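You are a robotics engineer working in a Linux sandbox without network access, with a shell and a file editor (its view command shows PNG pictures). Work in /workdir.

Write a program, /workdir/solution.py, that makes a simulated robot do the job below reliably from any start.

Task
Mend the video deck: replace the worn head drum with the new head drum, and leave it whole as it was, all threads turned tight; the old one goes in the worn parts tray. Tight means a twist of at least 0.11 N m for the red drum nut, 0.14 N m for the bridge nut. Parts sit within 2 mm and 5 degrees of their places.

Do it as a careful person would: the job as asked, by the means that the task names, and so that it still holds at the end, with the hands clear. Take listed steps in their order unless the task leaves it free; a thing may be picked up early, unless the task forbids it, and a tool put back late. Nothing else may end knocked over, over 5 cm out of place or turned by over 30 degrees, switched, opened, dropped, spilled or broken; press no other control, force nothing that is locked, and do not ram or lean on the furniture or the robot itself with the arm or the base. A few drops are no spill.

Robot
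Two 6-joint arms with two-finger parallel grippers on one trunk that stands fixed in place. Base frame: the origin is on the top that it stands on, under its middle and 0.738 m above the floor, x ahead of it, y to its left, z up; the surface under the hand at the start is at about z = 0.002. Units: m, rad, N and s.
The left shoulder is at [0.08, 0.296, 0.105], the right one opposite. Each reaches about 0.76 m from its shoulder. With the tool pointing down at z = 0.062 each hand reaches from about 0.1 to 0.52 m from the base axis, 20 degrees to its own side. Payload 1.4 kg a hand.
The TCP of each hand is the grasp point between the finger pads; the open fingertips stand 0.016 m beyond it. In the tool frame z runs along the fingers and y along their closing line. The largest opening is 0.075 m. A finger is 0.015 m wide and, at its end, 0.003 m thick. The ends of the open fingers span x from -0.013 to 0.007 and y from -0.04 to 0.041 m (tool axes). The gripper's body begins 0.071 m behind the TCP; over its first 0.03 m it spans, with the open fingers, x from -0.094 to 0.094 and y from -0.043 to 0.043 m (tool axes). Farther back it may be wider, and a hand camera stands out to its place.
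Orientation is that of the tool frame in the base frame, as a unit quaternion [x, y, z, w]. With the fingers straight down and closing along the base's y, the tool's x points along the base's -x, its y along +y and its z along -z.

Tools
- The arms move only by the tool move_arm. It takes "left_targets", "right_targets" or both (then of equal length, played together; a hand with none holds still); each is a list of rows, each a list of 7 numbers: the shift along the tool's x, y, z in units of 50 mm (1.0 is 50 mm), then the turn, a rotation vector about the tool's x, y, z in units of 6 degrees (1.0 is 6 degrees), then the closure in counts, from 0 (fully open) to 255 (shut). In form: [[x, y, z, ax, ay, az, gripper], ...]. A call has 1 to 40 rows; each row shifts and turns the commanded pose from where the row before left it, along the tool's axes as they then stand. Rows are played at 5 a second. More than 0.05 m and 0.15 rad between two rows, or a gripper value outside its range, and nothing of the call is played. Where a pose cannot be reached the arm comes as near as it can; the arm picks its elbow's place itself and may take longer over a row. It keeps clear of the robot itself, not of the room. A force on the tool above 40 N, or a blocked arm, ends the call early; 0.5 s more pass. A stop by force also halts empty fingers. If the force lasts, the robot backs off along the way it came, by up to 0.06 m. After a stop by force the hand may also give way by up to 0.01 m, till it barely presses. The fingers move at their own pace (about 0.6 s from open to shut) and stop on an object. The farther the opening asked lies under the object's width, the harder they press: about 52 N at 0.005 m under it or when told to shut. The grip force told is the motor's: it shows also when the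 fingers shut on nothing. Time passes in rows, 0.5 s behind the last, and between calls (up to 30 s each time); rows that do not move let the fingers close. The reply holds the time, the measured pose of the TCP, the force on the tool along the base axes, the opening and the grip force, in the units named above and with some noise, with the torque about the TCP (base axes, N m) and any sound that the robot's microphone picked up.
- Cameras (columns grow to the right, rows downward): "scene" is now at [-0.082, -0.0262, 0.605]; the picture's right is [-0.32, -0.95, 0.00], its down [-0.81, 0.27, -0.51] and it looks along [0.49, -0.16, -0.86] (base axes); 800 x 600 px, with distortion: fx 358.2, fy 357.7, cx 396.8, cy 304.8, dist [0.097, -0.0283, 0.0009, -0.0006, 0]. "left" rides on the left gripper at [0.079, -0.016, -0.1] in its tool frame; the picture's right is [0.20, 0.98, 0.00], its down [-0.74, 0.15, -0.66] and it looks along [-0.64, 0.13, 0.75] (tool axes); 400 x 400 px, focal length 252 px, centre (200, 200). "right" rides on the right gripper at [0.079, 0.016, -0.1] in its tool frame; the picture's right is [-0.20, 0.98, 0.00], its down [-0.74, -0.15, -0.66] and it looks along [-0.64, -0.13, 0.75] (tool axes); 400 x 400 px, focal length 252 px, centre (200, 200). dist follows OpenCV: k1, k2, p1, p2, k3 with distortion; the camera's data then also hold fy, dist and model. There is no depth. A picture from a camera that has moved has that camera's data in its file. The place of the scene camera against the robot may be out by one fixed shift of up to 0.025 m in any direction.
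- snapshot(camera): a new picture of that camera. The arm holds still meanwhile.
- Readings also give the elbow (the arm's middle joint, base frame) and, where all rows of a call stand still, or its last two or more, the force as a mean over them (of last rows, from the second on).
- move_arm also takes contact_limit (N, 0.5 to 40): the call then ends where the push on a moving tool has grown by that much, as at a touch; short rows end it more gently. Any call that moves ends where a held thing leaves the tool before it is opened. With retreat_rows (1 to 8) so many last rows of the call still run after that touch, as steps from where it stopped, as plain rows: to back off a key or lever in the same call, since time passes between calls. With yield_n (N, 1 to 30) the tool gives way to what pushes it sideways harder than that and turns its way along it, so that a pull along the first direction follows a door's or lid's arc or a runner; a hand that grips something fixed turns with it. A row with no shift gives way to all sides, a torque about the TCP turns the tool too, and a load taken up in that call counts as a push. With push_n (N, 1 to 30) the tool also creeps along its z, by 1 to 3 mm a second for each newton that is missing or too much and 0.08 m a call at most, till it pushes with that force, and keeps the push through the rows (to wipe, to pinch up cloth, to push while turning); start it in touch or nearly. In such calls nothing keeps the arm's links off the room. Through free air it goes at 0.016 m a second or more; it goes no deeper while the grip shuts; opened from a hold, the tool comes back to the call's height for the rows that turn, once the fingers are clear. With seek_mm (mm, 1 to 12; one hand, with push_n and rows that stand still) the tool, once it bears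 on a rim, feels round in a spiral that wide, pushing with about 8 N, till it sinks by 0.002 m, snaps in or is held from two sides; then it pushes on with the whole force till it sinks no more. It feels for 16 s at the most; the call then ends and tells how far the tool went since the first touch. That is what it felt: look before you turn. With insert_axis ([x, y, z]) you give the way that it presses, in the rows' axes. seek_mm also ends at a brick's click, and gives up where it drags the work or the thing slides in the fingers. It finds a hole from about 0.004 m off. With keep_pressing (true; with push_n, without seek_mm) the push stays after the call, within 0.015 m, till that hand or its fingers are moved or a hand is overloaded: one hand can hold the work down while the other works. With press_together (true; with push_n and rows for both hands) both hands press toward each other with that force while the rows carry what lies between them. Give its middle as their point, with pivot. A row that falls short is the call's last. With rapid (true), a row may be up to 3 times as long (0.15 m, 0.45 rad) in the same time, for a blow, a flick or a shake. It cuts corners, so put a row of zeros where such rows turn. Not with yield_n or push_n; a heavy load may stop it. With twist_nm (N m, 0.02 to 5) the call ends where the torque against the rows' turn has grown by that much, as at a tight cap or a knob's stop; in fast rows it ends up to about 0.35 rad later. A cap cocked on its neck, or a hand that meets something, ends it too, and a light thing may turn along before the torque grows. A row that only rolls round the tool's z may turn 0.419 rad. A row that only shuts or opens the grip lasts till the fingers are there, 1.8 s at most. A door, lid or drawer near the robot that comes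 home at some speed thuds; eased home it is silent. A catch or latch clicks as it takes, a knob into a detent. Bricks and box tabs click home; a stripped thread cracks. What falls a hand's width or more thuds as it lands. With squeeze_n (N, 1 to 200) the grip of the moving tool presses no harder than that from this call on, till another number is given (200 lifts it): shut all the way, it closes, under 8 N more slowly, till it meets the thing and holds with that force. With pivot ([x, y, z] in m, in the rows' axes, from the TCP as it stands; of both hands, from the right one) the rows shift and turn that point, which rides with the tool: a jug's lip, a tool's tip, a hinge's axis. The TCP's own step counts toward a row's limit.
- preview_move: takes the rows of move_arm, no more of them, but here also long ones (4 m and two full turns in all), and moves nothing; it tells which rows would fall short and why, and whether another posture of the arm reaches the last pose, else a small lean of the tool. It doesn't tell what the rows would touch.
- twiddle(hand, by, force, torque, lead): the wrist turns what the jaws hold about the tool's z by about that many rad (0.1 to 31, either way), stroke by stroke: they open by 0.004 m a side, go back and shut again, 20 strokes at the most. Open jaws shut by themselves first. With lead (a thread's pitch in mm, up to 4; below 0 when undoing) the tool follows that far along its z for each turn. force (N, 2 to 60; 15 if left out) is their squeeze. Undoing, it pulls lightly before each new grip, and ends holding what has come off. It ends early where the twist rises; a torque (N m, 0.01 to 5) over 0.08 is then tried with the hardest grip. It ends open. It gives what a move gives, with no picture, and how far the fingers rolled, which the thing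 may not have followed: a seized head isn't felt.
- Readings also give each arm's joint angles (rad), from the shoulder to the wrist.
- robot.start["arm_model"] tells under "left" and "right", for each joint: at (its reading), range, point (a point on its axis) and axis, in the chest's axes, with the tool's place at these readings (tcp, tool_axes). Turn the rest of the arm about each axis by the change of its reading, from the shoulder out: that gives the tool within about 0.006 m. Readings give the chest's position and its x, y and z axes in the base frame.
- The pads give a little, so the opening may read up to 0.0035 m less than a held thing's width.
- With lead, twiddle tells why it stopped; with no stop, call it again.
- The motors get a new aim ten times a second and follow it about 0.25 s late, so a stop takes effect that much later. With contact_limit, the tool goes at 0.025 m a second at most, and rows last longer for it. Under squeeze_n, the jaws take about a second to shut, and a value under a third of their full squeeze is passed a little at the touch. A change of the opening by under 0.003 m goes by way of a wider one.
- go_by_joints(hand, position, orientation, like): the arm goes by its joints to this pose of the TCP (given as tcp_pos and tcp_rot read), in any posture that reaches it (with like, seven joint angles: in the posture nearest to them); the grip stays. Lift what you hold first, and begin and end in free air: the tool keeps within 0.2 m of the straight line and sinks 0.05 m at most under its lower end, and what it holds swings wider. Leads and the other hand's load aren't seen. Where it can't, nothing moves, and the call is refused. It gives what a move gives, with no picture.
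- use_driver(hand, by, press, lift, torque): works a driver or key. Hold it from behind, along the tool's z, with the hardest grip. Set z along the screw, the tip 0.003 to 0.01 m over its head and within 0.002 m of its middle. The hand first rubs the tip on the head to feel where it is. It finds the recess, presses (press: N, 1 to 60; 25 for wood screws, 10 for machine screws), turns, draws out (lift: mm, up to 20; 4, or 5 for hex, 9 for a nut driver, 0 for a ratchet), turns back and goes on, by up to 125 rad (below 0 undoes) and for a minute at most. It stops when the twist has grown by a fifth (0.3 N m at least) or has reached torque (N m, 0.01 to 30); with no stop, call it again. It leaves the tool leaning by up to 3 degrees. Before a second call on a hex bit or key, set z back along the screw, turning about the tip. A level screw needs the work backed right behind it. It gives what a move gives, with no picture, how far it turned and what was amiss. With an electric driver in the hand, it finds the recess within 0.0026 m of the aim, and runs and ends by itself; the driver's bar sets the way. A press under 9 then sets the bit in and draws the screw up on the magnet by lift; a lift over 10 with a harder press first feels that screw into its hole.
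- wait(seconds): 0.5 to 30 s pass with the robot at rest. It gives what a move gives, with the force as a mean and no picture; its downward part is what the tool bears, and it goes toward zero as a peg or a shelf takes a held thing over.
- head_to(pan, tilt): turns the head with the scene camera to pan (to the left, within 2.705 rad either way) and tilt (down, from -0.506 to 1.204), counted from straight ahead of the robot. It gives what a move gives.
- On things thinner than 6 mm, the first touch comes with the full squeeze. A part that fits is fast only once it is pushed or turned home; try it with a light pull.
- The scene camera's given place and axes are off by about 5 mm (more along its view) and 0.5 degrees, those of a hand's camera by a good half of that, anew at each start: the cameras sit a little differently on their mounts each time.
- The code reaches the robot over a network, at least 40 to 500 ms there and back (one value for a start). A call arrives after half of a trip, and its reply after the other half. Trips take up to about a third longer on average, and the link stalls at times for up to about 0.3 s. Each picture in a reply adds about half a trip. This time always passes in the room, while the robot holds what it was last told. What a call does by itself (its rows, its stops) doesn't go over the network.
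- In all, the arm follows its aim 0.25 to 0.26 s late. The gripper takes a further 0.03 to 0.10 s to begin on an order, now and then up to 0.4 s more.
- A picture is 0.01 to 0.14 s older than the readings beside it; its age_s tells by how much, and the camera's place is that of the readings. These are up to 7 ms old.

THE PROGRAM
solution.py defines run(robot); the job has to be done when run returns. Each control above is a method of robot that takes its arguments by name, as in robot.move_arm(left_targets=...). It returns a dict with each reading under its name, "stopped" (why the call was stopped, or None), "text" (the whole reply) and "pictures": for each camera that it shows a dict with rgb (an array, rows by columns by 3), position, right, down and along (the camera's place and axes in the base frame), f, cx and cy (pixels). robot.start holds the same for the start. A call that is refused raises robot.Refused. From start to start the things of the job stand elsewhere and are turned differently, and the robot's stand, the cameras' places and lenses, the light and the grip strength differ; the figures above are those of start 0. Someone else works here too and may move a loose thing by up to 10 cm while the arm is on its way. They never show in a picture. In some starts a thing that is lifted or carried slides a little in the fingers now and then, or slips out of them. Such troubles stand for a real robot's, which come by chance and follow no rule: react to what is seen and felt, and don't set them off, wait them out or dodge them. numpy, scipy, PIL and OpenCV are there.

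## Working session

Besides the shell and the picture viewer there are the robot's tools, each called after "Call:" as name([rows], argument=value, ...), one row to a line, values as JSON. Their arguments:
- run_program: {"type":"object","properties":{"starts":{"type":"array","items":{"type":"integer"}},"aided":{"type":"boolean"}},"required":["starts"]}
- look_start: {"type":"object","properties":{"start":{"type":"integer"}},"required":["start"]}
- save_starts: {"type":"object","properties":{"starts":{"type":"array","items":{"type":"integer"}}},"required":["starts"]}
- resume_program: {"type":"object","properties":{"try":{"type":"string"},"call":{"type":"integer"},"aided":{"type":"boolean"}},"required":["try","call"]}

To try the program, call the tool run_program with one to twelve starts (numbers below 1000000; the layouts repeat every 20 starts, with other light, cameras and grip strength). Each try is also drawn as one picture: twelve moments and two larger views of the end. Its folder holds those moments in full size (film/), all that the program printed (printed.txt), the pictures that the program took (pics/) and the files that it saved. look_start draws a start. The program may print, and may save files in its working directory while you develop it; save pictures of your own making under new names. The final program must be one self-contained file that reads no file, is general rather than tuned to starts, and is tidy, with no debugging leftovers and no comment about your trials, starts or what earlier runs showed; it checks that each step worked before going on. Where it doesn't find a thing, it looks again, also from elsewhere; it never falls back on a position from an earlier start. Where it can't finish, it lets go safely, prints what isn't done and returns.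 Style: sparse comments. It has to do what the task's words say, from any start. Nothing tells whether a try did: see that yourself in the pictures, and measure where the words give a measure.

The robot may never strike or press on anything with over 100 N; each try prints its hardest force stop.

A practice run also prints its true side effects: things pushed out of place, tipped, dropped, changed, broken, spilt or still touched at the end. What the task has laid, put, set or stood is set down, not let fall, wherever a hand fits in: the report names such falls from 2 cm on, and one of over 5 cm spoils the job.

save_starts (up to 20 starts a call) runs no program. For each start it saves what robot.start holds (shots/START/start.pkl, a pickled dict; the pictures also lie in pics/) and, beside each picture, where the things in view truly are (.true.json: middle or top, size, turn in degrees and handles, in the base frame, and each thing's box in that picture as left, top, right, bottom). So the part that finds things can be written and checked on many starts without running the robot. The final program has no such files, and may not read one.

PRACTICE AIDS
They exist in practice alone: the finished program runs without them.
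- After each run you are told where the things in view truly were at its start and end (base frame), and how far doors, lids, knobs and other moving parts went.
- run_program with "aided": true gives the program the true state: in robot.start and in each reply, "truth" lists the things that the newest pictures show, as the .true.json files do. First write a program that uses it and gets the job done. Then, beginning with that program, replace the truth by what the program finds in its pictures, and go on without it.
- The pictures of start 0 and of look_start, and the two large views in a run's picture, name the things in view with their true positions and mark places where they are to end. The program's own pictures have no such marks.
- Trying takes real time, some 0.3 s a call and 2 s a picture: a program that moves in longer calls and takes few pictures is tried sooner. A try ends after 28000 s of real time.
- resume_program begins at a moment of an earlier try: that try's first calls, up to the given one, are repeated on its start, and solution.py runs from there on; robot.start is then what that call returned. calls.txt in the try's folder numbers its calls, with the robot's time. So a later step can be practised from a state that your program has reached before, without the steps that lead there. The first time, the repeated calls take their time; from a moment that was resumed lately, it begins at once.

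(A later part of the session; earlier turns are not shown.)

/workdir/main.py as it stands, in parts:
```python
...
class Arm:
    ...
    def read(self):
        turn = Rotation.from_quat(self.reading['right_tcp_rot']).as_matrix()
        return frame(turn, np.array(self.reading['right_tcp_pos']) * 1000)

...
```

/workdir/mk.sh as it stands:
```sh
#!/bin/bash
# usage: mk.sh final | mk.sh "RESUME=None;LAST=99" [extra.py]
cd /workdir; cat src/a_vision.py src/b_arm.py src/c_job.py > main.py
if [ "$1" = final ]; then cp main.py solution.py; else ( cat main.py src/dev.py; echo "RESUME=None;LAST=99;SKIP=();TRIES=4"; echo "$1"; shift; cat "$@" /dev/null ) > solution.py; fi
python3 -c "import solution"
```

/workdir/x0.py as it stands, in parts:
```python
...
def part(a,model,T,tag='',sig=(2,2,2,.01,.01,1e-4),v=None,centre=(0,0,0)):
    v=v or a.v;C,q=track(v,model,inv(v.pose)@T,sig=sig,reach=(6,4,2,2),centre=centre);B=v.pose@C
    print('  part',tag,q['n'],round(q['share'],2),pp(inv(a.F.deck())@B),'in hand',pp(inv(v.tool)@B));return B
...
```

```bash
cd /workdir; sed -n 1,440p src/c_job.py
```

```text
# ---------------------------------------------------------------- the job

LOOSE = [20, 20, 20, 0.1, 0.1, 0.1]
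STANDBY = hand(polar(-92, 215, 165), -92, 10)
TABLE = [place for place in lattice(500, 100) + [400, -250, 0] if 130 < radius(place) < 730 and place[0] > 50]
HEAD_AIMS = (-0.55, 0.9), (-0.15, 0.9), (-0.95, 0.8)
LOOKOUTS = [hand(polar(bearing, distance, 210), bearing) for bearing, distance in
            ((-8, 420), (-30, 420), (-28, 225), (-55, 225), (0, 255), (28, 255), (55, 255))]
HUNTING_GROUNDS = (10, 380), (-30, 400), (-10, 540), (45, 280), (-40, 240), (0, 200), (80, 260)
MAP_CORNER, MAP_STEP = np.array([60.0, -780.0, 0.0]), 3
MAP = MAP_CORNER + MAP_STEP * np.dstack([*np.indices((160, 200)), np.zeros((160, 200))])


class Thing:
    """Something that lies loose. It looks the same when turned by period degrees (0: by any)."""
    threaded = seated = fallen = False

    def __init__(self, name, model, period, bulk=None):
        self.name, self.model, self.period, self.bulk = name, model, period, bulk or model[:2]
        self.turns = np.arange(0, period, 200 / model[0].size.max()) if period else [0]
        self.stances = [frame(place=UP * height) for height in (0, 10)]
        self.pose = self.anchor = None

    def spread(self, side, height):
        """Prior for a fit. A nut is too small to show its tilt or its distance well."""
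        if self.fallen:
            return [2, 2, 2, 0.02, 0.02, 0.02]
        if self.threaded:
            return [side, side, height, 0.005, 0.005, 1e-4]
        return [4, 4, 4, 0.06, 0.06, 0.1 if self.period else 1e-4]


class Part(Thing):
    """A part of the deck, which goes over a stud or spindle that ends at height tip."""

    def __init__(self, name, model, period, seat, tip, hold, opening, torque=None, tint=None):
        super().__init__(name, model, period)
        self.seat, self.entry, self.hold = frame(place=seat), tip - seat[2], np.array(hold, float)
        self.opening = opening
        self.torque, self.threaded, self.seated = torque, torque is not None, True
        self.bearing = self.swing = self.lean = self.grasp = None
        self.misses = []
        body = model[0]
        half = (body.high - body.low) / 2
        self.middle = UP * (body.low + half)
        self.body = [Solid(0, 0, -half, half, body.size, tint or body.tint, (12, 4) if body.size.ndim else 24)]
        self.shapes = [self.body]

    @property
    def on_side(self):
        """Whether a long part has fallen so that it must be taken by its faces."""
        return self.fallen and self.body[0].size.ndim and abs(self.pose[2, 1]) > 0.7

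    @property
    def width(self):
        return self.model[0].high - 1.5 if self.on_side else 2 * self.model[0].size.min()

    @property
    def gape(self):
        return min(self.opening, self.width + 11) if self.fallen else self.opening

    def tumbles(self):
        """The ways in which the body may lie on the table, but for turning it over."""
        if self.body[0].size.ndim:
            ways = product(range(0, 180, 5), range(-30, 31, 15), range(0, 180, 45))
        else:
            rings = (0, 1), (18, 6), (36, 12), (54, 16), (72, 18), (90, 20)
            ways = [(360 * k / count, slope, 0) for slope, count in rings for k in range(count)][:-10]
        turns = Rotation.from_euler('ZYX', list(ways), degrees=True).as_matrix()
        return [frame(turn, UP * (self.body[0].hull() @ turn[2]).max()) for turn in turns]

    def heights(self, pose):
        return apply(pose, np.vstack([0 * UP, *(solid.hull() for solid in self.bulk)]))[:, 2]


def hand_points(opening):
    """Points over the fingers but for their very tips, the gripper's body and the camera, in the tool frame."""
    points = [(x, y, z) for x in (70, 97) for y in (2, 30) for z in (-92, -120)]
    for z, back, thickness in [(11, 12, 3), (0, 22, 5), (-11, 32, 8), (-22, 42, 12), (-33, 53, 17), (-43, 64, 22),
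                               (-49, 95, 26), (-70, 95, 27)]:
        points += [(x, side * (opening / 2 + y), z) for x in np.linspace(-back, 6, back // 10 + 2)
                   for y in np.linspace(0, thickness, thickness // 12 + 2) for side in (-1, 1)]
    return np.array(points + [(x, y, -71) for x in range(-95, 7, 20) for y in range(-45, 46, 15)])


class Job:
    def __init__(self, robot):
        self.arm = Arm(robot)
        self.nuts = [Part(f'{end} bridge nut', bridge_nut_model(), 0, (x, 25, 103), 111, (0, 0, 11), 37, 0.14)
                     for end, x in (('first', -64), ('second', 64))]
        self.bridge = Part('bridge', bridge_model(), 180, (0, 25, 91), 111, (-8, 0, 8), 48)
        self.drum_nut = Part('drum nut', drum_nut_model(), 0, (0, 25, 76), 84, (0, 0, 11), 39, 0.11)
        self.rotor = Part('rotor', rotor_model(), 40, (0, 25, 66), 84, (0, 0, 8.5), 58, tint=DARK)
        self.worn = Part('worn head drum', drum_model(), 0, (0, 25, 44), 84, (0, 0, 11.5), 75, tint=RUST)
        self.new = Part('new head drum', drum_model(), 0, (0, 25, 44), 84, (0, 0, 10), 75)
        self.new.seated = False
        self.rotor.shapes.append([Solid(0, 0, 4.7, 4.7, 18.4, WARM, 36), Solid(0, 0, 4.7, 4.7, 13, COLD, 27)])
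        for drum in self.worn, self.new:
            drum.shapes.append([ring.placed(frame(place=-drum.middle), True) for ring in drum.model[2:4]])
        for part in self.rotor, self.worn, self.new:
            part.stances += [frame(rot(rz(way) @ [0.25, 0, 0]), 8 * UP) for way in range(0, 360, 60)]
        self.tray = Thing('tray', tray_model(), 90, tray_walls())
        self.leaflet = Thing('leaflet', leaflet_model(), 360)
        self.covers = [*self.nuts, self.bridge, self.drum_nut, self.rotor]
        self.parts = [*self.covers, self.worn, self.new]
        self.carried = self.held = self.gripped = None
        self.scene_shift, self.room, self.deck_known = np.zeros(3), None, False

    def steps(self):
        yield 'find the deck, the tray and the new head drum', self.prepare
        for part in self.covers:
            yield f'take off the {part.name}', partial(self.set_aside, part)
        yield 'put the worn head drum in the tray', self.discard
        for part in [self.new, *self.covers[::-1]]:
            yield f'fit the {part.name}', partial(self.refit, part)
        yield 'check the work', self.review

    @property
    def deck(self):
        return self.arm.gauge.deck()

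    # ------------------------------------------------------------ the deck

    def stack(self, tinted=(), skip=None):
        """The deck's model with the parts that are on it."""
        return deck_model() + [solid.placed(part.seat, part in tinted) for part in self.parts
                               if part.seated and part is not skip for solid in part.model]

    def overview(self, aim):
        self.arm.travel(STANDBY)
        self.arm.call('head_to', pan=aim[0], tilt=aim[1])
        view = View(self.arm.call('snapshot', camera='scene')['pictures']['scene'])
        view.pose = shift(view.pose, self.scene_shift)
        return view

    def find_leaflet(self):
        """The leaflet must not be knocked, nor its drawings taken for real parts."""
        model = self.leaflet.model
        for aim in HEAD_AIMS:
            view = self.overview(aim)
            tiles = [view.match(model, frame(rz(azimuth(place) - 90), place), 52, range(-60, 61, 4))
                     for place in lattice(400, 100) + [400, 0, 0] if radius(place) > 250 and view.shows(place)]
            starts = [pose for _, pose in sorted(tiles, key=by_score)[:3]]
            fit = view.best_fit(model, starts, [10, 10, 10, 0.02, 0.01, 0.05], (10, 6, 3, 2))
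            if fit.share > 0.5:
                self.leaflet.pose = fit.pose
                return

    def find_deck(self):
        """Find the deck from above, then gauge the arm against it from several sides."""
        model = self.stack(tinted=[self.bridge, *self.nuts])
        places = [place for place in TABLE if radius(place) < 520 and abs(azimuth(place)) < 65]
        for aim in HEAD_AIMS:
            view = self.overview(aim)
            tiles = view.search(model, 0, range(0, 360, 10), places)[:4]
            starts = [view.match(model, pose, 12, range(-6, 7, 2))[1] for _, pose in tiles]
            fit = view.best_fit(model, starts, [5, 5, 15, 0.005, 0.005, 0.05], (4, 3, 2))
            if fit.share > 0.45:
                break
        else:
            raise Mishap('the deck is not in sight')
        self.arm.gauge.place_deck(fit.pose)
        self.deck_known = False
        centre = fit.pose[:3, 3] * [1, 1, 0]
        bearing = azimuth(centre)
        for out, aside, height, yaw, lean in [(-50, 0, 175, 0, 5), (-10, 30, 150, -70, 10), (40, 10, 152, 0, 22),
                                              (0, -40, 145, 70, 10), (-60, 0, 200, 0, 20), (-100, 0, 145, 0, 0)]:
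            point = centre + rz(bearing) @ [max(out, 215 - radius(centre)), aside, height]
            approach = self.arm.go if self.deck_known else self.arm.travel
            approach(hand(point, bearing + yaw, lean))
            self.watch_deck(self.look(), model=model)
        self.scene_shift = self.scene_shift + self.deck[:3, 3] - fit.pose[:3, 3]
        for part in self.parts:
            self.plan(part)

    def watch_deck(self, view, part=None, model=None):
        """Correct the gauge by this picture; return the deck's pose as it shows at the part's seat."""
        gauge, model = self.arm.gauge, model or self.stack(tinted=[self.bridge] if part in self.nuts else [])
        fit = view.track(model, self.deck, LOOSE, (5, 3, 2, 2), gauge.CENTRE)
        if fit.share < 0.65:
            start = view.match(model, self.deck, 60, range(-12, 13, 3))[1]
            fit = view.track(model, start, LOOSE, (10, 6, 4, 3, 2, 2), gauge.CENTRE)
        self.deck_known = fit.share > 0.5
        if not self.deck_known:
            raise Mishap('the deck is not where it was')
        seen = inv(view.tool) @ fit.pose
        if not gauge.update(view.read, seen, fit.cov):
            gauge.place_deck(fit.pose)
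            gauge.update(view.read, seen, fit.cov)
        view.tool = gauge.true(view.read)
        view.pose = view.tool @ self.arm.camera
        if part is None:
            return self.deck
        seat = part.seat[:3, 3]
        local = view.track(self.stack(), self.deck, [2, 2, 1, 0.003, 0.003, 0.005], (4, 2, 2), seat).pose
        return level(local @ frame(place=seat), apply(local, seat)[2]) @ frame(place=-seat)

    def plan(self, part):
        """Choose the widest swing and the least lean with which the arm can work at the part's seat."""
        seat = self.deck @ part.seat
        bearing = azimuth(seat[:3, 3])
        if not part.threaded:
            bearing += (heading(self.deck) - bearing + 90) % 180 - 90
        point = seat[:3, 3] + rz(bearing) @ part.hold
        for swing in (60, 45, 35) if part.threaded else (0,):
            for lean in range(0, 21, 3):
                if all(self.arm.gauge.reaches(hand(point + UP * lift, bearing + k * swing, lean))
                       for lift in (part.entry + 4, 0) for k in (0, -1, 1)):
                    part.bearing, part.swing, part.lean = bearing, swing, lean
                    part.grasp = inv(seat) @ hand(point, bearing, lean)
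                    return
        raise Mishap(f'the seat of the {part.name} is out of reach')

    def sight_seated(self, part, lift=0):
        """The part's pose on its stud or spindle, and its height over its seat."""
        view = self.look()
        seat = self.watch_deck(view, part) @ part.seat
        turns = range(-16, 17, 8) if part is self.rotor else [0]
        starts = [shift(seat, UP * lift) @ frame(rz(turn)) for turn in turns]
        fit = view.best_fit(part.model, starts, part.spread(0.3, 4), (8, 5, 3, 2))
        if fit.share < 0.5 or apart(fit.pose, seat) > 4:
            part.seated, part.fallen, part.pose = False, True, seat
            raise Mishap(f'the {part.name} is not on its seat')
        return fit.pose, fit.pose[2, 3] - seat[2, 3]

    # ------------------------------------------------------------ loose things

    def look(self):
        view = self.arm.look()
        if self.carried:
            self.check_grip(view)
            view.cover_thing(self.carried.model, view.tool @ self.held)
        return view

    def hide_drawings(self, view):
        if self.leaflet.pose is not None:
            view.cover_thing(self.leaflet.model[1:], self.leaflet.pose)
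        return view

    def sight(self, view, thing, guess):
        """Fit a loose thing round a guess, flat or else propped up on something."""
        fit = view.track(thing.model, guess, thing.spread(5, 0.3), (9, 5, 3, 2))
        if fit.share < 0.8 and not thing.fallen:
            starts = [view.match(thing.model, guess, 20)[1]]
            for stance in thing.stances:
                starts.append(view.match(thing.model, level(guess, 0) @ stance, 60, thing.turns)[1])
            other = view.best_fit(thing.model, starts, thing.spread(5, 6), (8, 5, 3, 2))
            fit = other if other.share > fit.share else fit
        if fit.share < 0.6 or not thing.fallen and self.is_other(thing, fit.pose):
            return False
        thing.pose, thing.anchor = fit.pose, (view.read, inv(view.tool) @ fit.pose)
        return True

    def is_other(self, thing, pose):
        """Whether something of the same look is known to be there."""
        for twins in self.nuts, (self.worn, self.new):
            for twin in twins:
                if thing in twins and twin is not thing and twin is not self.carried:
                    there = self.deck @ twin.seat if twin.seated else twin.pose
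                    if there is not None and apart(there, pose) < 0.7 * twin.width:
                        return True
        return False

    def candidates(self, view, thing, places):
        """Likely places in a wide picture."""
        found = []
        for _, start in self.hide_drawings(view).search(thing.model, 4, thing.turns, places)[:8]:
            fit = view.track(thing.model, start, thing.spread(5, 6), (4, 3, 2))
            if (fit.share > 0.58 and radius(fit.pose[:3, 3]) < 720 and not self.is_other(thing, fit.pose)
                    and all(apart(start, other.pose) > 40 for other in found)):
                found.append(Fit(start, fit.share))
        return [fit.pose for fit in sorted(found, key=lambda fit: -fit.share)[:2]]

    def guesses(self, thing):
        if thing.anchor:
            pose = self.arm.gauge.true(thing.anchor[0]) @ thing.anchor[1]
            thing.pose = level(pose, pose[2, 3]) if thing.threaded else pose
        if thing.pose is not None:
            last = thing.pose
            yield last
            self.hover(last, 170)
            yield from self.candidates(self.look(), thing, last[:3, 3] + lattice(100, 100))
        yield from self.candidates(self.overview(HEAD_AIMS[0]), thing, TABLE)
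        for lookout in LOOKOUTS:
            self.arm.travel(lookout)
            yield from self.candidates(self.look(), thing, TABLE)
        for aim in HEAD_AIMS[1:]:
            yield from self.candidates(self.overview(aim), thing, TABLE)

    def hover(self, pose, height):
        """Go where the hand's camera sees a place from steeply above."""
        bearing, distance = azimuth(pose[:3, 3]), radius(pose[:3, 3])
        if distance > 480:
            tool = hand(polar(bearing, min(distance - 30, 490), max(height, 110)), bearing + 90)
        else:
            tool = hand(polar(bearing, max(distance, 215), height), bearing)
        self.stay_above(tool)

    def stay_above(self, tool):
        while self.gap(apply(tool, hand_points(75))).min() < 25:
            tool = shift(tool, 10 * UP)
        self.arm.travel(tool)

    def locate(self, thing):
        for guess in () if thing.fallen else self.guesses(thing):
            self.hover(guess, 110 if thing is self.tray else 75)
            if self.sight(self.look(), thing, guess):
                return
        if thing is self.tray or not self.hunt(thing):
            raise Mishap(f'the {thing.name} is not in sight')

    def gap(self, points, skip=None, least=0):
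        """Distance of points from the deck and from the loose things, leaving out what is thinner than least."""
        solids = [(solid, self.deck) for solid in self.stack() if solid.size.max() > least]
        solids += [(solid, thing.pose) for thing in [self.tray, self.leaflet, *self.parts] for solid in thing.bulk
                   if not (thing.pose is None or thing.seated or thing.fallen or thing in (skip, self.carried))]
        return np.min([solid.gap(apply(inv(pose), points)) for solid, pose in solids], 0)

    def survey(self, centre, height, back):
        """Pictures of a place from four sides."""
        views = []
        for yaw, offset in (-80, back), (0, back + 20), (0, -15), (80, back):
            yaw += azimuth(centre)
            point = centre - rz(yaw) @ [offset, 0, 0]
            self.stay_above(hand(polar(azimuth(point), np.clip(radius(point), 200, 470), height), yaw))
            views.append(self.hide_drawings(self.arm.look()))
            views[-1].ignore(self.stack(), self.deck)
        return views

    def tumbled(self, part, views, tiles, wide):
        """Fits of a part that may lie any way up, the best first. A tile holds its body's poses at one place."""
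        starts = []
        for shape in part.shapes:
            found, kept = [], []
            for view, tile in product(views, tiles):
                if view.shows(tile[0][:3, 3] + lattice(30, 30)).any():
                    matches = sorted((view.match(shape, pose, 52 if wide else 16) for pose in tile), key=by_score)
                    found += [triangulate(views, view, shape, pose) for _, pose in matches[:8 if wide else 15]]
            for _, pose in sorted(found, key=by_score):
                same = [other for other in kept if apart(other, pose) < 12]
                if (len(kept) < 18 and len(same) < (3 if wide else 8) and self.gap(pose[:3, 3], part, 3.5) > 1
                        and all(abs(other[:3, 2] @ pose[:3, 2]) < 0.97 for other in same)):
                    kept.append(pose)
            starts += kept
        spins = (0, 13, 27) if part is self.rotor else (0,)
        starts = [start @ frame(rot([flip, 0, 0]) @ rz(spin)) @ frame(place=-part.middle)
                  for start in starts for flip in (0, np.pi) for spin in spins]
        return self.best_of(part, views, starts + [self.deck @ part.seat] * wide)

    def best_of(self, part, views, starts):
        fits = [fuse(views, part.model, start, part.middle, 0.1 if part.period else 1e-4) for start in starts]
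        fits = [fit for fit in fits if fit.share > 0.35 and self.gap(apply(fit.pose, part.middle), part, 3.5) > 0]
        return sorted(fits, key=lambda fit: -fit.merit)

    def tiles(self, part, ground):
        places = list(ground + lattice(100, 100) + 3 * UP)
        on_deck = [place for place in places if (np.abs(apply(inv(self.deck), place)[:2]) < (170, 140)).all()]
        places += [place + UP * height for place in on_deck for height in (28, 75)]
        return [[shift(pose, place) for pose in part.tumbles()] for place in places]

    def hunt(self, part):
        """Search for a part that has fallen: round where it was lost, then all over the table."""
        self.arm.jaws(75)
        grounds = [polar(bearing, distance, 0) for bearing, distance in HUNTING_GROUNDS]
        if part.pose is not None:
            lost = part.pose[:3, 3] * [1, 1, 0]
            grounds = [lost, *sorted(grounds, key=lambda ground: np.linalg.norm(ground - lost))]
        for ground in grounds:
            tried = []
            for guess in self.tumbled(part, self.survey(ground, 165, 70), self.tiles(part, ground), True):
                middle = apply(guess.pose, part.middle)
                if len(tried) == 2 or any(np.linalg.norm(middle - other) < 20 for other in tried):
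                    continue
                tried.append(middle)
                views = self.survey(middle, part.heights(guess.pose).max() + 45, 25)
                tile = [frame(pose[:3, :3], middle) for pose in part.tumbles()]
                fits = self.best_of(part, views, [guess.pose]) + self.tumbled(part, views, [tile], False)
                fit = max(fits, key=lambda fit: fit.merit, default=Fit(None, 0))
                if fit.share > 0.55:
                    part.pose, part.anchor = fit.pose, None
                    astray = inv(self.deck @ part.seat) @ part.pose
                    part.seated = np.hypot(*astray[:2, 3]) < 4 and abs(astray[2, 3]) < 9 and tilt(astray) < 20
                    part.fallen = not part.seated
                    return True
        return False

    def map_table(self):
        """Note how far each point beside the deck is from anything but bare table."""
        seen, rough = np.zeros((2, *MAP.shape[:2]), bool)
        for lookout in LOOKOUTS[2:4]:
            self.arm.travel(lookout)
            view = self.arm.look()
            pixels = view.pixels(MAP)
            seen |= view.shows(MAP)
            rough |= view.sample(np.linalg.norm(view.contrast(), axis=2), pixels) > 0.33
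        patches = cv2.connectedComponents((seen & ~rough).astype(np.uint8), connectivity=4)[1]
        at_the_arm = patches[(radius(MAP) < 260) & (np.abs(azimuth(MAP) + 30) < 25) & (patches > 0)]
        self.room = MAP_STEP * cv2.distanceTransform(np.isin(patches, at_the_arm).astype(np.uint8), cv2.DIST_L2, 5)

    def room_at(self, points):
        cells = np.rint((points - MAP_CORNER) / MAP_STEP).astype(int)[..., :2].clip(0, np.subtract(self.room.shape, 1))
        return np.minimum(self.room[cells[..., 0], cells[..., 1]], self.gap(points * [1, 1, 0]) - 16)

    def resting(self, part):
        """How to lay the carried part at the origin: flat, or to topple flat, or else on edge on the way there."""
        topples = 84 - np.degrees(np.arctan2(part.body[0].high, part.body[0].size.max()))
        points, options = hand_points(part.opening), []
        for lean, roll in product(range(-60, 57, 2), (-0.6, 0.6) if part.on_side else (0,)):
            pose = frame(rot([roll, 0, 0])) @ hand(0 * UP, 0, lean) @ self.held
            if tilt(pose) < 5:
                pose = frame(rz(heading(pose)))
            pose = shift(pose, -apply(pose, part.middle) * [1, 1, 0] - UP * part.heights(pose).min())
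            if apply(pose @ inv(self.held), points[points[:, 2] < -30])[:, 2].min() > 4:
                cost = tilt(pose) if tilt(pose) < topples else 90 + abs(tilt(pose) - 90)
                options.append((cost + pose[2, 3] / 20, pose))
        return min(options, key=lambda option: option[0])[1]

    def choose_spot(self, part):
        """A bare place near the deck where the carried part can be laid and taken up again."""
        rest = self.resting(part)
        spots = MAP[::3, ::3].reshape(-1, 3)
        spots = spots[(np.abs(radius(spots) - 330) < 110) & (self.room_at(spots) > part.width / 2 + 10)]
        distances, leans = np.linalg.norm(spots - self.deck[:3, 3], axis=1) + 0.5 * radius(spots), [part.lean]
        if tilt(rest) > 20:
            distances, leans = -self.room_at(spots), [part.lean, 52, -28]
        for spot in spots[np.argsort(distances)]:
            for turn in 0, 30, -30, 60, -60, 75, -75, 90, -90:
                pose = frame(rz(azimuth(spot) + turn), spot + UP) @ rest
                tool = pose @ inv(self.held)
                points = apply(tool, hand_points(part.opening))
                low = np.vstack([apply(pose, part.model[0].hull()), points[points[:, 2] < 22]])
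                tools = [tool, *(hand(spot + 30 * UP, azimuth(spot) + turn, lean) for lean in leans)]
                if (self.room_at(low).min() > 9 and self.gap(points).min() > 12 and radius(points).min() > 115
                        and all(self.arm.gauge.reaches(tool, 0.1) for tool in tools)):
                    return pose
        raise Mishap(f'there is no room for the {part.name}')

    def grasps(self, part):
        """Ways to take a loose part across its width: extra lean, its pose and the tool's on it."""
        middle = apply(part.pose, part.middle)
```

```bash
cd /workdir; sed -n 441,840p src/c_job.py
```

```text
        pinch = middle + UP * max(0, part.heights(part.pose).min() + 9.5 - middle[2])
        square = frame(rot([np.pi / 2, 0, 0])) @ part.grasp if part.on_side else part.grasp
        for turn in range(0, 360, part.period or 10):
            pose = part.pose @ frame(rz(turn))
            for lean in range(-180, 180, 4) if part.fallen else range(0, 61, 3):
                tool = pose @ square @ about(PINCH, [0, -np.radians(lean), 0])
                if part.fallen:
                    tool = shift(tool, pinch - apply(tool, PINCH))
                yield abs(lean), pose, tool

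    def choose_grasp(self, part):
        """The grasp that is reachable, clear of other things and as square to the part as can be."""
        options, points = [], hand_points(part.gape)
        leeway = np.outer(np.where(points[:, 2] > -5, 3, 0), UP)
        for lean, pose, tool in self.grasps(part):
            askew = abs(wrap(heading(tool) - azimuth(pose[:3, 3])))
            if askew < 112 and tilt(tool) > 118:
                at = apply(tool, points) + leeway
                gap = min(self.gap(at, part).min(), radius(at).min() - 100, at[:, 2].min())
                repeats = sum(np.linalg.norm(untwist(inv(miss) @ tool) / np.repeat([25, 0.45], 3)) < 1
                              for miss in part.misses)
                if gap > -6:
                    cost = lean + askew / 20 + 40 * abs(tool[2, 1]) + np.interp(gap, (-6, 1, 4, 8), (400, 50, 8, 0))
                    options.append((cost + 150 * repeats, lean, pose, tool))
        for _, lean, pose, tool in sorted(options, key=lambda option: option[0]):
            if self.arm.gauge.reaches(tool, 0.08):
                return lean, pose, inv(pose) @ tool
        raise Mishap(f'the fingers cannot get at the {part.name}')

    # ------------------------------------------------------------ taking and laying down

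    def close_on(self, part, pose):
        self.arm.jaws(0)
        if abs(self.arm.width + 0.7 - part.width) > 2.5:
            raise Mishap(f'the fingers missed the {part.name}')
        self.carry(part, pose)

    def carry(self, part, pose):
        self.gripped = inv(self.arm.at) @ pose
        self.gripped[1, 3] = 0
        self.carried, self.held, part.seated, part.anchor = part, self.gripped, False, None
        view = self.arm.look()
        fit = view.track(part.model, view.tool @ self.gripped, part.spread(2, 0.35))
        if fit.share > 0.6:
            self.held = self.gripped = inv(view.tool) @ fit.pose

    def check_grip(self, view):
        """See how the carried part lies in the fingers now: as taken, slid down, or else askew."""
        part, pose = self.carried, view.tool @ self.gripped
        if self.arm.width < part.width - 5:
            raise Mishap(f'the {part.name} slipped out')
        fit = view.best_fit(part.model, [shift(pose, -UP * slide) for slide in (0, 3, 6, 9)], part.spread(0.4, 2))
        if fit.share < 0.55:
            starts = [view.match(part.model, view.tool @ about(PINCH, [0, angle, 0]) @ self.gripped, 10)[1]
                      for angle in ([0] if part.threaded else np.radians(range(-20, 21, 10)))]
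            fit = view.best_fit(part.model, starts, part.spread(3, 4))
        if fit.share >= 0.55:
            self.held = inv(view.tool) @ fit.pose

    def release(self):
        part, self.carried = self.carried, None
        self.arm.jaws(part.opening)

    def strays(self, part):
        """Look at a loose part again; return how far it is from where it was thought to be."""
        before = part.pose
        if not self.sight(self.look(), part, before) and not part.fallen:
            raise Mishap(f'the {part.name} has been moved')
        return np.abs(untwist(inv(before) @ part.pose) * [1, 1, 1, 40, 40, 40]).max()

    def pick(self, part):
        """Take a loose part; return the extra lean that this needed."""
        arm = self.arm
        for _ in range(4):
            lean, part.pose, grasp = self.choose_grasp(part)
            blind = lean > 20 and not part.fallen
            arm.jaws(part.gape)
            arm.travel(shift(part.pose @ grasp, 32 * UP))
            if blind or self.strays(part) < 6:
                break
        else:
            raise Mishap(f'the {part.name} does not lie still')
        if part.fallen:
            part.misses.append(part.pose @ grasp)
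            for height in 26, 20:
                arm.go(shift(part.pose @ grasp, height * UP), step=6)
                arm.correct(0.7)
        for _ in range(3):
            arm.go(part.pose @ grasp, step=6)
            if arm.at[2, 3] - arm.goal[2, 3] > 9:
                raise Mishap(f'something keeps the fingers from the {part.name}')
            arm.settle()
            if blind:
                break
            if self.strays(part) > 9:
                raise Mishap(f'the {part.name} has been moved')
            if np.linalg.norm(apply(arm.at, PINCH) - apply(part.pose @ grasp, PINCH)) < 1.8:
                break
        self.close_on(part, part.pose)
        arm.lift(30)
        self.look()
        part.misses.clear()
        return lean

    def set_down(self, part, pose):
        arm = self.arm
        landed = arm.sink(arm.at[2, 3] - (pose @ inv(self.held))[2, 3] + 12)
        arm.ease()
        rests = arm.at @ self.held
        if not landed or abs(rests[2, 3] - pose[2, 3]) > 8:
            self.room[np.linalg.norm(MAP - pose[:3, 3], axis=2) < 60] = 0
            raise Mishap(f'the {part.name} found no footing')
        part.pose = level(rests, rests[2, 3] - np.sin(np.radians(tilt(pose))) * part.width / 2)
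        part.fallen = tilt(pose) > 20
        self.release()
        arm.lift(30)
        if tilt(pose) < 1 and not self.sight(self.look(), part, part.pose):
            raise Mishap(f'the {part.name} is not where it was laid')

    def park(self, part):
        pose = self.choose_spot(part)
        self.arm.travel(shift(pose @ inv(self.held), 16 * UP))
        self.look()
        self.set_down(part, pose)

    # ------------------------------------------------------------ work at the deck

    def close_in(self, part, turn=0, lift=0):
        """Bring the open fingers round a part on the deck; return its pose and height over its seat."""
        arm, grasp = self.arm, frame(rz(turn)) @ part.grasp
        arm.jaws(part.opening)
        tool = shift(self.deck @ part.seat @ grasp, UP * (lift + 20))
        if apart(arm.goal, tool) > 10:
            arm.travel(shift(tool, UP * (SAFE_HEIGHT - tool[2, 3])))
            tool = shift(self.watch_deck(self.look(), part) @ part.seat @ grasp, UP * (lift + 20))
        arm.go(tool, step=15)
        pose, height = self.sight_seated(part, lift)
        arm.go(level(pose, pose[2, 3]) @ frame(rz(heading(self.deck @ part.seat) - heading(pose))) @ grasp, step=6)
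        arm.settle()
        return pose, height

    def strokes(self, nut, sense, count, short=0):
        """Take a new grip and turn the nut, count times; sense 1 undoes it, -1 does it up."""
        arm, poses, closures = self.arm, [self.arm.goal], []
        arm.trim[[0, 1, 3]] = 0
        for _ in range(count):
            centre = apply(poses[-1], PINCH)
            back = swivel(poses[-1], centre, wrap(nut.bearing - heading(poses[-1])) - sense * nut.swing)
            degrees = sense * (2 * nut.swing - short)
            forth = swivel(back[-1], centre, degrees, PITCH * degrees / 360)
            poses += [poses[-1], *back, back[-1], back[-1], *forth, forth[-1]]
            closures += [closure_for(nut.opening)] * (len(back) + 2) + [255] * (len(forth) + 2)
        arm.goal = poses[-1]
        arm.play([arm.aim(pose) for pose in poses[1:]], closures, rapid=True)
        if count and abs(arm.width + 0.7 - nut.width) > 2.5:
            raise Mishap(f'the fingers missed the {nut.name}')

    def comes_away(self):
        """Pull lightly and say whether the hand rises."""
        arm = self.arm
        goal, height = arm.goal, arm.at[2, 3]
        arm.go(shift(goal, UP * (height - goal[2, 3] + 10)), step=5)
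        if arm.at[2, 3] - height > 3:
            return True
        arm.go(goal, step=5)
        return False

    def unscrew(self, nut):
        pose, height = self.close_in(nut, -nut.swing)
        stroke = PITCH * nut.swing / 180
        self.strokes(nut, 1, max(0, int((THREAD_LENGTH - 1 - max(height, 0)) / stroke)))
        for _ in range(int(3 / stroke)):
            self.strokes(nut, 1, 1)
            on_tip = inv(self.arm.at) @ level(pose, pose[2, 3] - height + THREAD_LENGTH)
            if self.comes_away():
                return self.carry(nut, self.arm.at @ on_tip @ frame(rz(nut.swing)))
        raise Mishap(f'the {nut.name} does not come off')

    def draw_off(self, part):
        """Lift the carried part clear of its stud or spindle, unless it is stuck there."""
        arm = self.arm
        arm.trim[2] = 0
        while (arm.at @ self.held)[2, 3] < part.seat[2, 3] + part.entry + 4:
            arm.move(7 * UP)
            if arm.goal[2, 3] - arm.at[2, 3] > 16:
                arm.ease()
                part.seated = True
                self.release()
                raise Mishap(f'the {part.name} is stuck')

    def take(self, part):
        """Get a part into the fingers; say whether it lies square in them."""
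        if self.carried is part:
            return abs(180 - tilt(self.held) - part.lean) < 10
        if not part.seated:
            self.arm.jaws(75)
            self.locate(part)
        if not part.seated:
            return self.pick(part) <= 6
        if part.threaded:
            self.unscrew(part)
        else:
            pose, _ = self.close_in(part)
            if part is self.rotor:
                turn = frame(rz(heading(pose) - heading(self.deck @ part.seat)))
                part.seat, part.grasp = part.seat @ turn, inv(turn) @ part.grasp
            self.close_on(part, pose)
        self.draw_off(part)
        return True

    def steer_down(self, part, aside):
        """Bring the carried part down on its stud or spindle; return the seat's pose.

        Going down all the while keeps the joints' friction one way, so corrections take effect.
        """
        arm = self.arm
        for lift in 13, 10, 7, 4, 1:
            seat = self.watch_deck(self.look(), part) @ part.seat @ frame(rz(part.swing))
            target, now = shift(seat, aside + UP * (part.entry + lift)), arm.goal @ self.held
            if lift < 13:
                target[:3, :3] = rz(heading(target) - heading(now)) @ now[:3, :3]
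            arm.go(target @ inv(self.held), step=8)
            arm.correct(0.9 if lift > 7 else 0.6)
        return seat

    def goes_on(self, part, aside):
        """Try once to get the carried part down on its seat, or a nut's thread to take."""
        arm = self.arm
        tool = self.deck @ part.seat @ frame(rz(part.swing)) @ inv(self.held)
        tool = shift(tool, UP * max(SAFE_HEIGHT - 10 - tool[2, 3], part.entry + 24))
        (arm.travel if apart(arm.goal, tool) > 20 else arm.go)(tool)
        seat = self.steer_down(part, aside)
        arm.sink((arm.at @ self.held)[2, 3] - seat[2, 3] + 4)
        if part.threaded:
            arm.go(*swivel(arm.goal, (arm.at @ self.held)[:3, 3], -2 * part.swing, step=6.5))
            return not self.comes_away()
        if (arm.at @ self.held)[2, 3] - seat[2, 3] > 2:
            return False
        arm.move(-4 * UP)
        return True

    def insert(self, part):
        for aside in [0 * UP] * 2 + [rz(part.bearing + part.swing + way) @ [1.4, 0, 0] for way in (0, 180, 90, 270)]:
            if self.goes_on(part, aside):
                self.arm.ease()
                part.seated = True
                return self.release()
            self.draw_off(part)
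        self.park(part)
        raise Mishap(f'the {part.name} does not go on')

    def turn_in(self, degrees):
        """Turn the hand the way that a nut is done up; return the twist against it."""
        arm = self.arm
        arm.go(*swivel(arm.goal, apply(arm.goal, PINCH), -degrees, step=6.5))
        return arm.torque

    def tighten(self, nut):
        """Run the nut down, then feel for its seat in short turns, as slipping fingers soon roll off it."""
        _, height = self.close_in(nut, nut.swing, THREAD_LENGTH / 2)
        idle = np.mean([self.turn_in(4) for _ in range(3)])
        stroke = PITCH * nut.swing / 180
        self.strokes(nut, -1, max(0, int((min(height, THREAD_LENGTH) - 0.7) / stroke)))
        for _ in range(int(3.5 / stroke)):
            left, twists = 2 * nut.swing - 20, []
            self.strokes(nut, -1, 1, short=left)
            twist = self.arm.torque - idle
            while left > 0 and len(twists) < 6:
                degrees = min(left, 4 if twist > 0.08 else 25)
                left, twist = left - degrees, self.turn_in(degrees) - idle
                twists = twists + [twist] if twist > 0.08 else []
                if len(twists) > 2 and np.median(twists) > nut.torque + 0.03:
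                    return True
        return False

    def check_seated(self, part):
        self.arm.jaws(part.opening)
        self.arm.lift(22)
        pose, height = self.sight_seated(part)
        if abs(height) > 2 or tilt(pose) > 4:
            self.take(part)
            raise Mishap(f'the {part.name} was not down on its seat')

    # ------------------------------------------------------------ the steps

    def prepare(self):
        arm = self.arm
        for bearing in -42, -32, -52:
            arm.travel(hand(polar(bearing, 225, 75), bearing, -10))
            if arm.place_camera():
                break
        else:
            raise Mishap("the hand's camera does not show the fingers")
        self.find_deck()
        self.find_leaflet()
        self.map_table()
        self.locate(self.new)
        self.locate(self.tray)

    def set_aside(self, part):
        """Lay a part flat beside the deck. One that lies the wrong way up takes several goes."""
        for _ in range(5):
            self.take(part)
            self.park(part)
            if not part.fallen:
                return
        raise Mishap(f'the {part.name} does not lie flat')

    def fetch(self, part):
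        if not self.take(part) or part.fallen:
            self.set_aside(part)
            self.take(part)

    def discard(self):
        arm, drum, tray = self.arm, self.worn, self.tray
        self.fetch(drum)
        self.locate(tray)
        for _ in range(3):
            centre = tray.pose[:3, 3]
            bearing = azimuth(centre)
            yaw = bearing + (heading(tray.pose) - bearing + 45) % 90 - 45
            point = centre + rz(yaw) @ [np.clip(215 - radius(centre), 0, 18), 0, 4]
            pose = frame(rz(yaw - heading(inv(self.held))), point)
            arm.go(shift(pose @ inv(self.held), 50 * UP))
            if not self.sight(self.look(), tray, tray.pose):
                break
            if np.linalg.norm(tray.pose[:3, 3] - centre) < 4:
                arm.move(-34 * UP, step=12)
                return self.set_down(drum, pose)
        raise Mishap('the tray has been moved')

    def refit(self, part):
        if not part.seated:
            self.fetch(part)
            self.insert(part)
        tight = not part.threaded or self.tighten(part)
        self.check_seated(part)
        if not tight:
            raise Mishap(f'the {part.name} does not get tight')

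    def review(self):
        if self.carried is self.worn:
            self.discard()
        self.arm.jaws(75)
        self.locate(self.tray)
        self.locate(self.worn)
        if np.abs((inv(self.tray.pose) @ self.worn.pose)[:2, 3]).max() > 33:
            self.discard()
        self.arm.travel(STANDBY)

    # ------------------------------------------------------------ when things go wrong

    def recover(self):
        """Get the hand up into free air and take stock of what it still holds."""
        arm, part = self.arm, self.carried
        arm.call('wait', seconds=1)
        if part and arm.width < part.width - 5:
            part.pose, part.fallen, self.carried = arm.at @ self.held, True, None
        if not self.carried:
            arm.jaws(min(75, arm.width + 14))
        elif apart(arm.at @ self.held, self.deck @ part.seat) < 15:
            self.draw_off(part)
        arm.lift(25)
        arm.travel(shift(arm.goal, UP * max(0, SAFE_HEIGHT - arm.goal[2, 3])))
        if arm.adrift:
            arm.regain()
        if self.room is not None and not self.deck_known:
            self.find_deck()

    def attempt(self, step, tries=6):
        """Do a step, with fresh goes after mishaps; return the last mishap if it will not work."""
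        mishap = None
        for _ in range(tries):
            try:
                if mishap:
                    self.recover()
                return step()
            except Mishap as error:
                mishap = error
        return mishap

    def withdraw(self):
        self.recover()
        if self.carried:
            self.park(self.carried)
        self.arm.travel(STANDBY)


def run(robot):
    job = Job(robot)
    steps = list(job.steps())
    for done, (_, step) in enumerate(steps):
        mishap = job.attempt(step)
        if mishap:
            job.attempt(job.withdraw, tries=3)
            print(f'Stopped because {mishap}. Not done:', '; '.join(name for name, _ in steps[done:]))
            return
    print('The new head drum is in, the deck is whole and the worn drum is in the tray.')
```

```bash
cd /workdir; cat ed.py; python3 - <<'E'
import re
p='src/c_job.py'; s=open(p).read()
s=s.replace("                if fit.share > 0.55:\n                    part.pose, part.anchor = fit.pose, None","                if fit.share > 0.55 and fit.merit > (35 if part.threaded else 50):\n                    part.pose, part.anchor = fit.pose, None")
open(p,'w').write(s)
E
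grep -n "fit.merit >" src/c_job.py; ./mk.sh "TRIES=6"
```

```text
def sub(p,*pairs):
    p='/workdir/src/'+p;s=open(p).read()
    for a,b in pairs:
        assert s.count(a)==1,(a,s.count(a))
        s=s.replace(a,b)
    open(p,'w').write(s)
def span(p,a,b,new):
    p='/workdir/src/'+p;s=open(p).read();assert s.count(a)==1,a
    i=s.index(a);k=s.index(b,i+1);open(p,'w').write(s[:i]+new+s[k:])
379:                if fit.share > 0.55 and fit.merit > (35 if part.threaded else 50):
```

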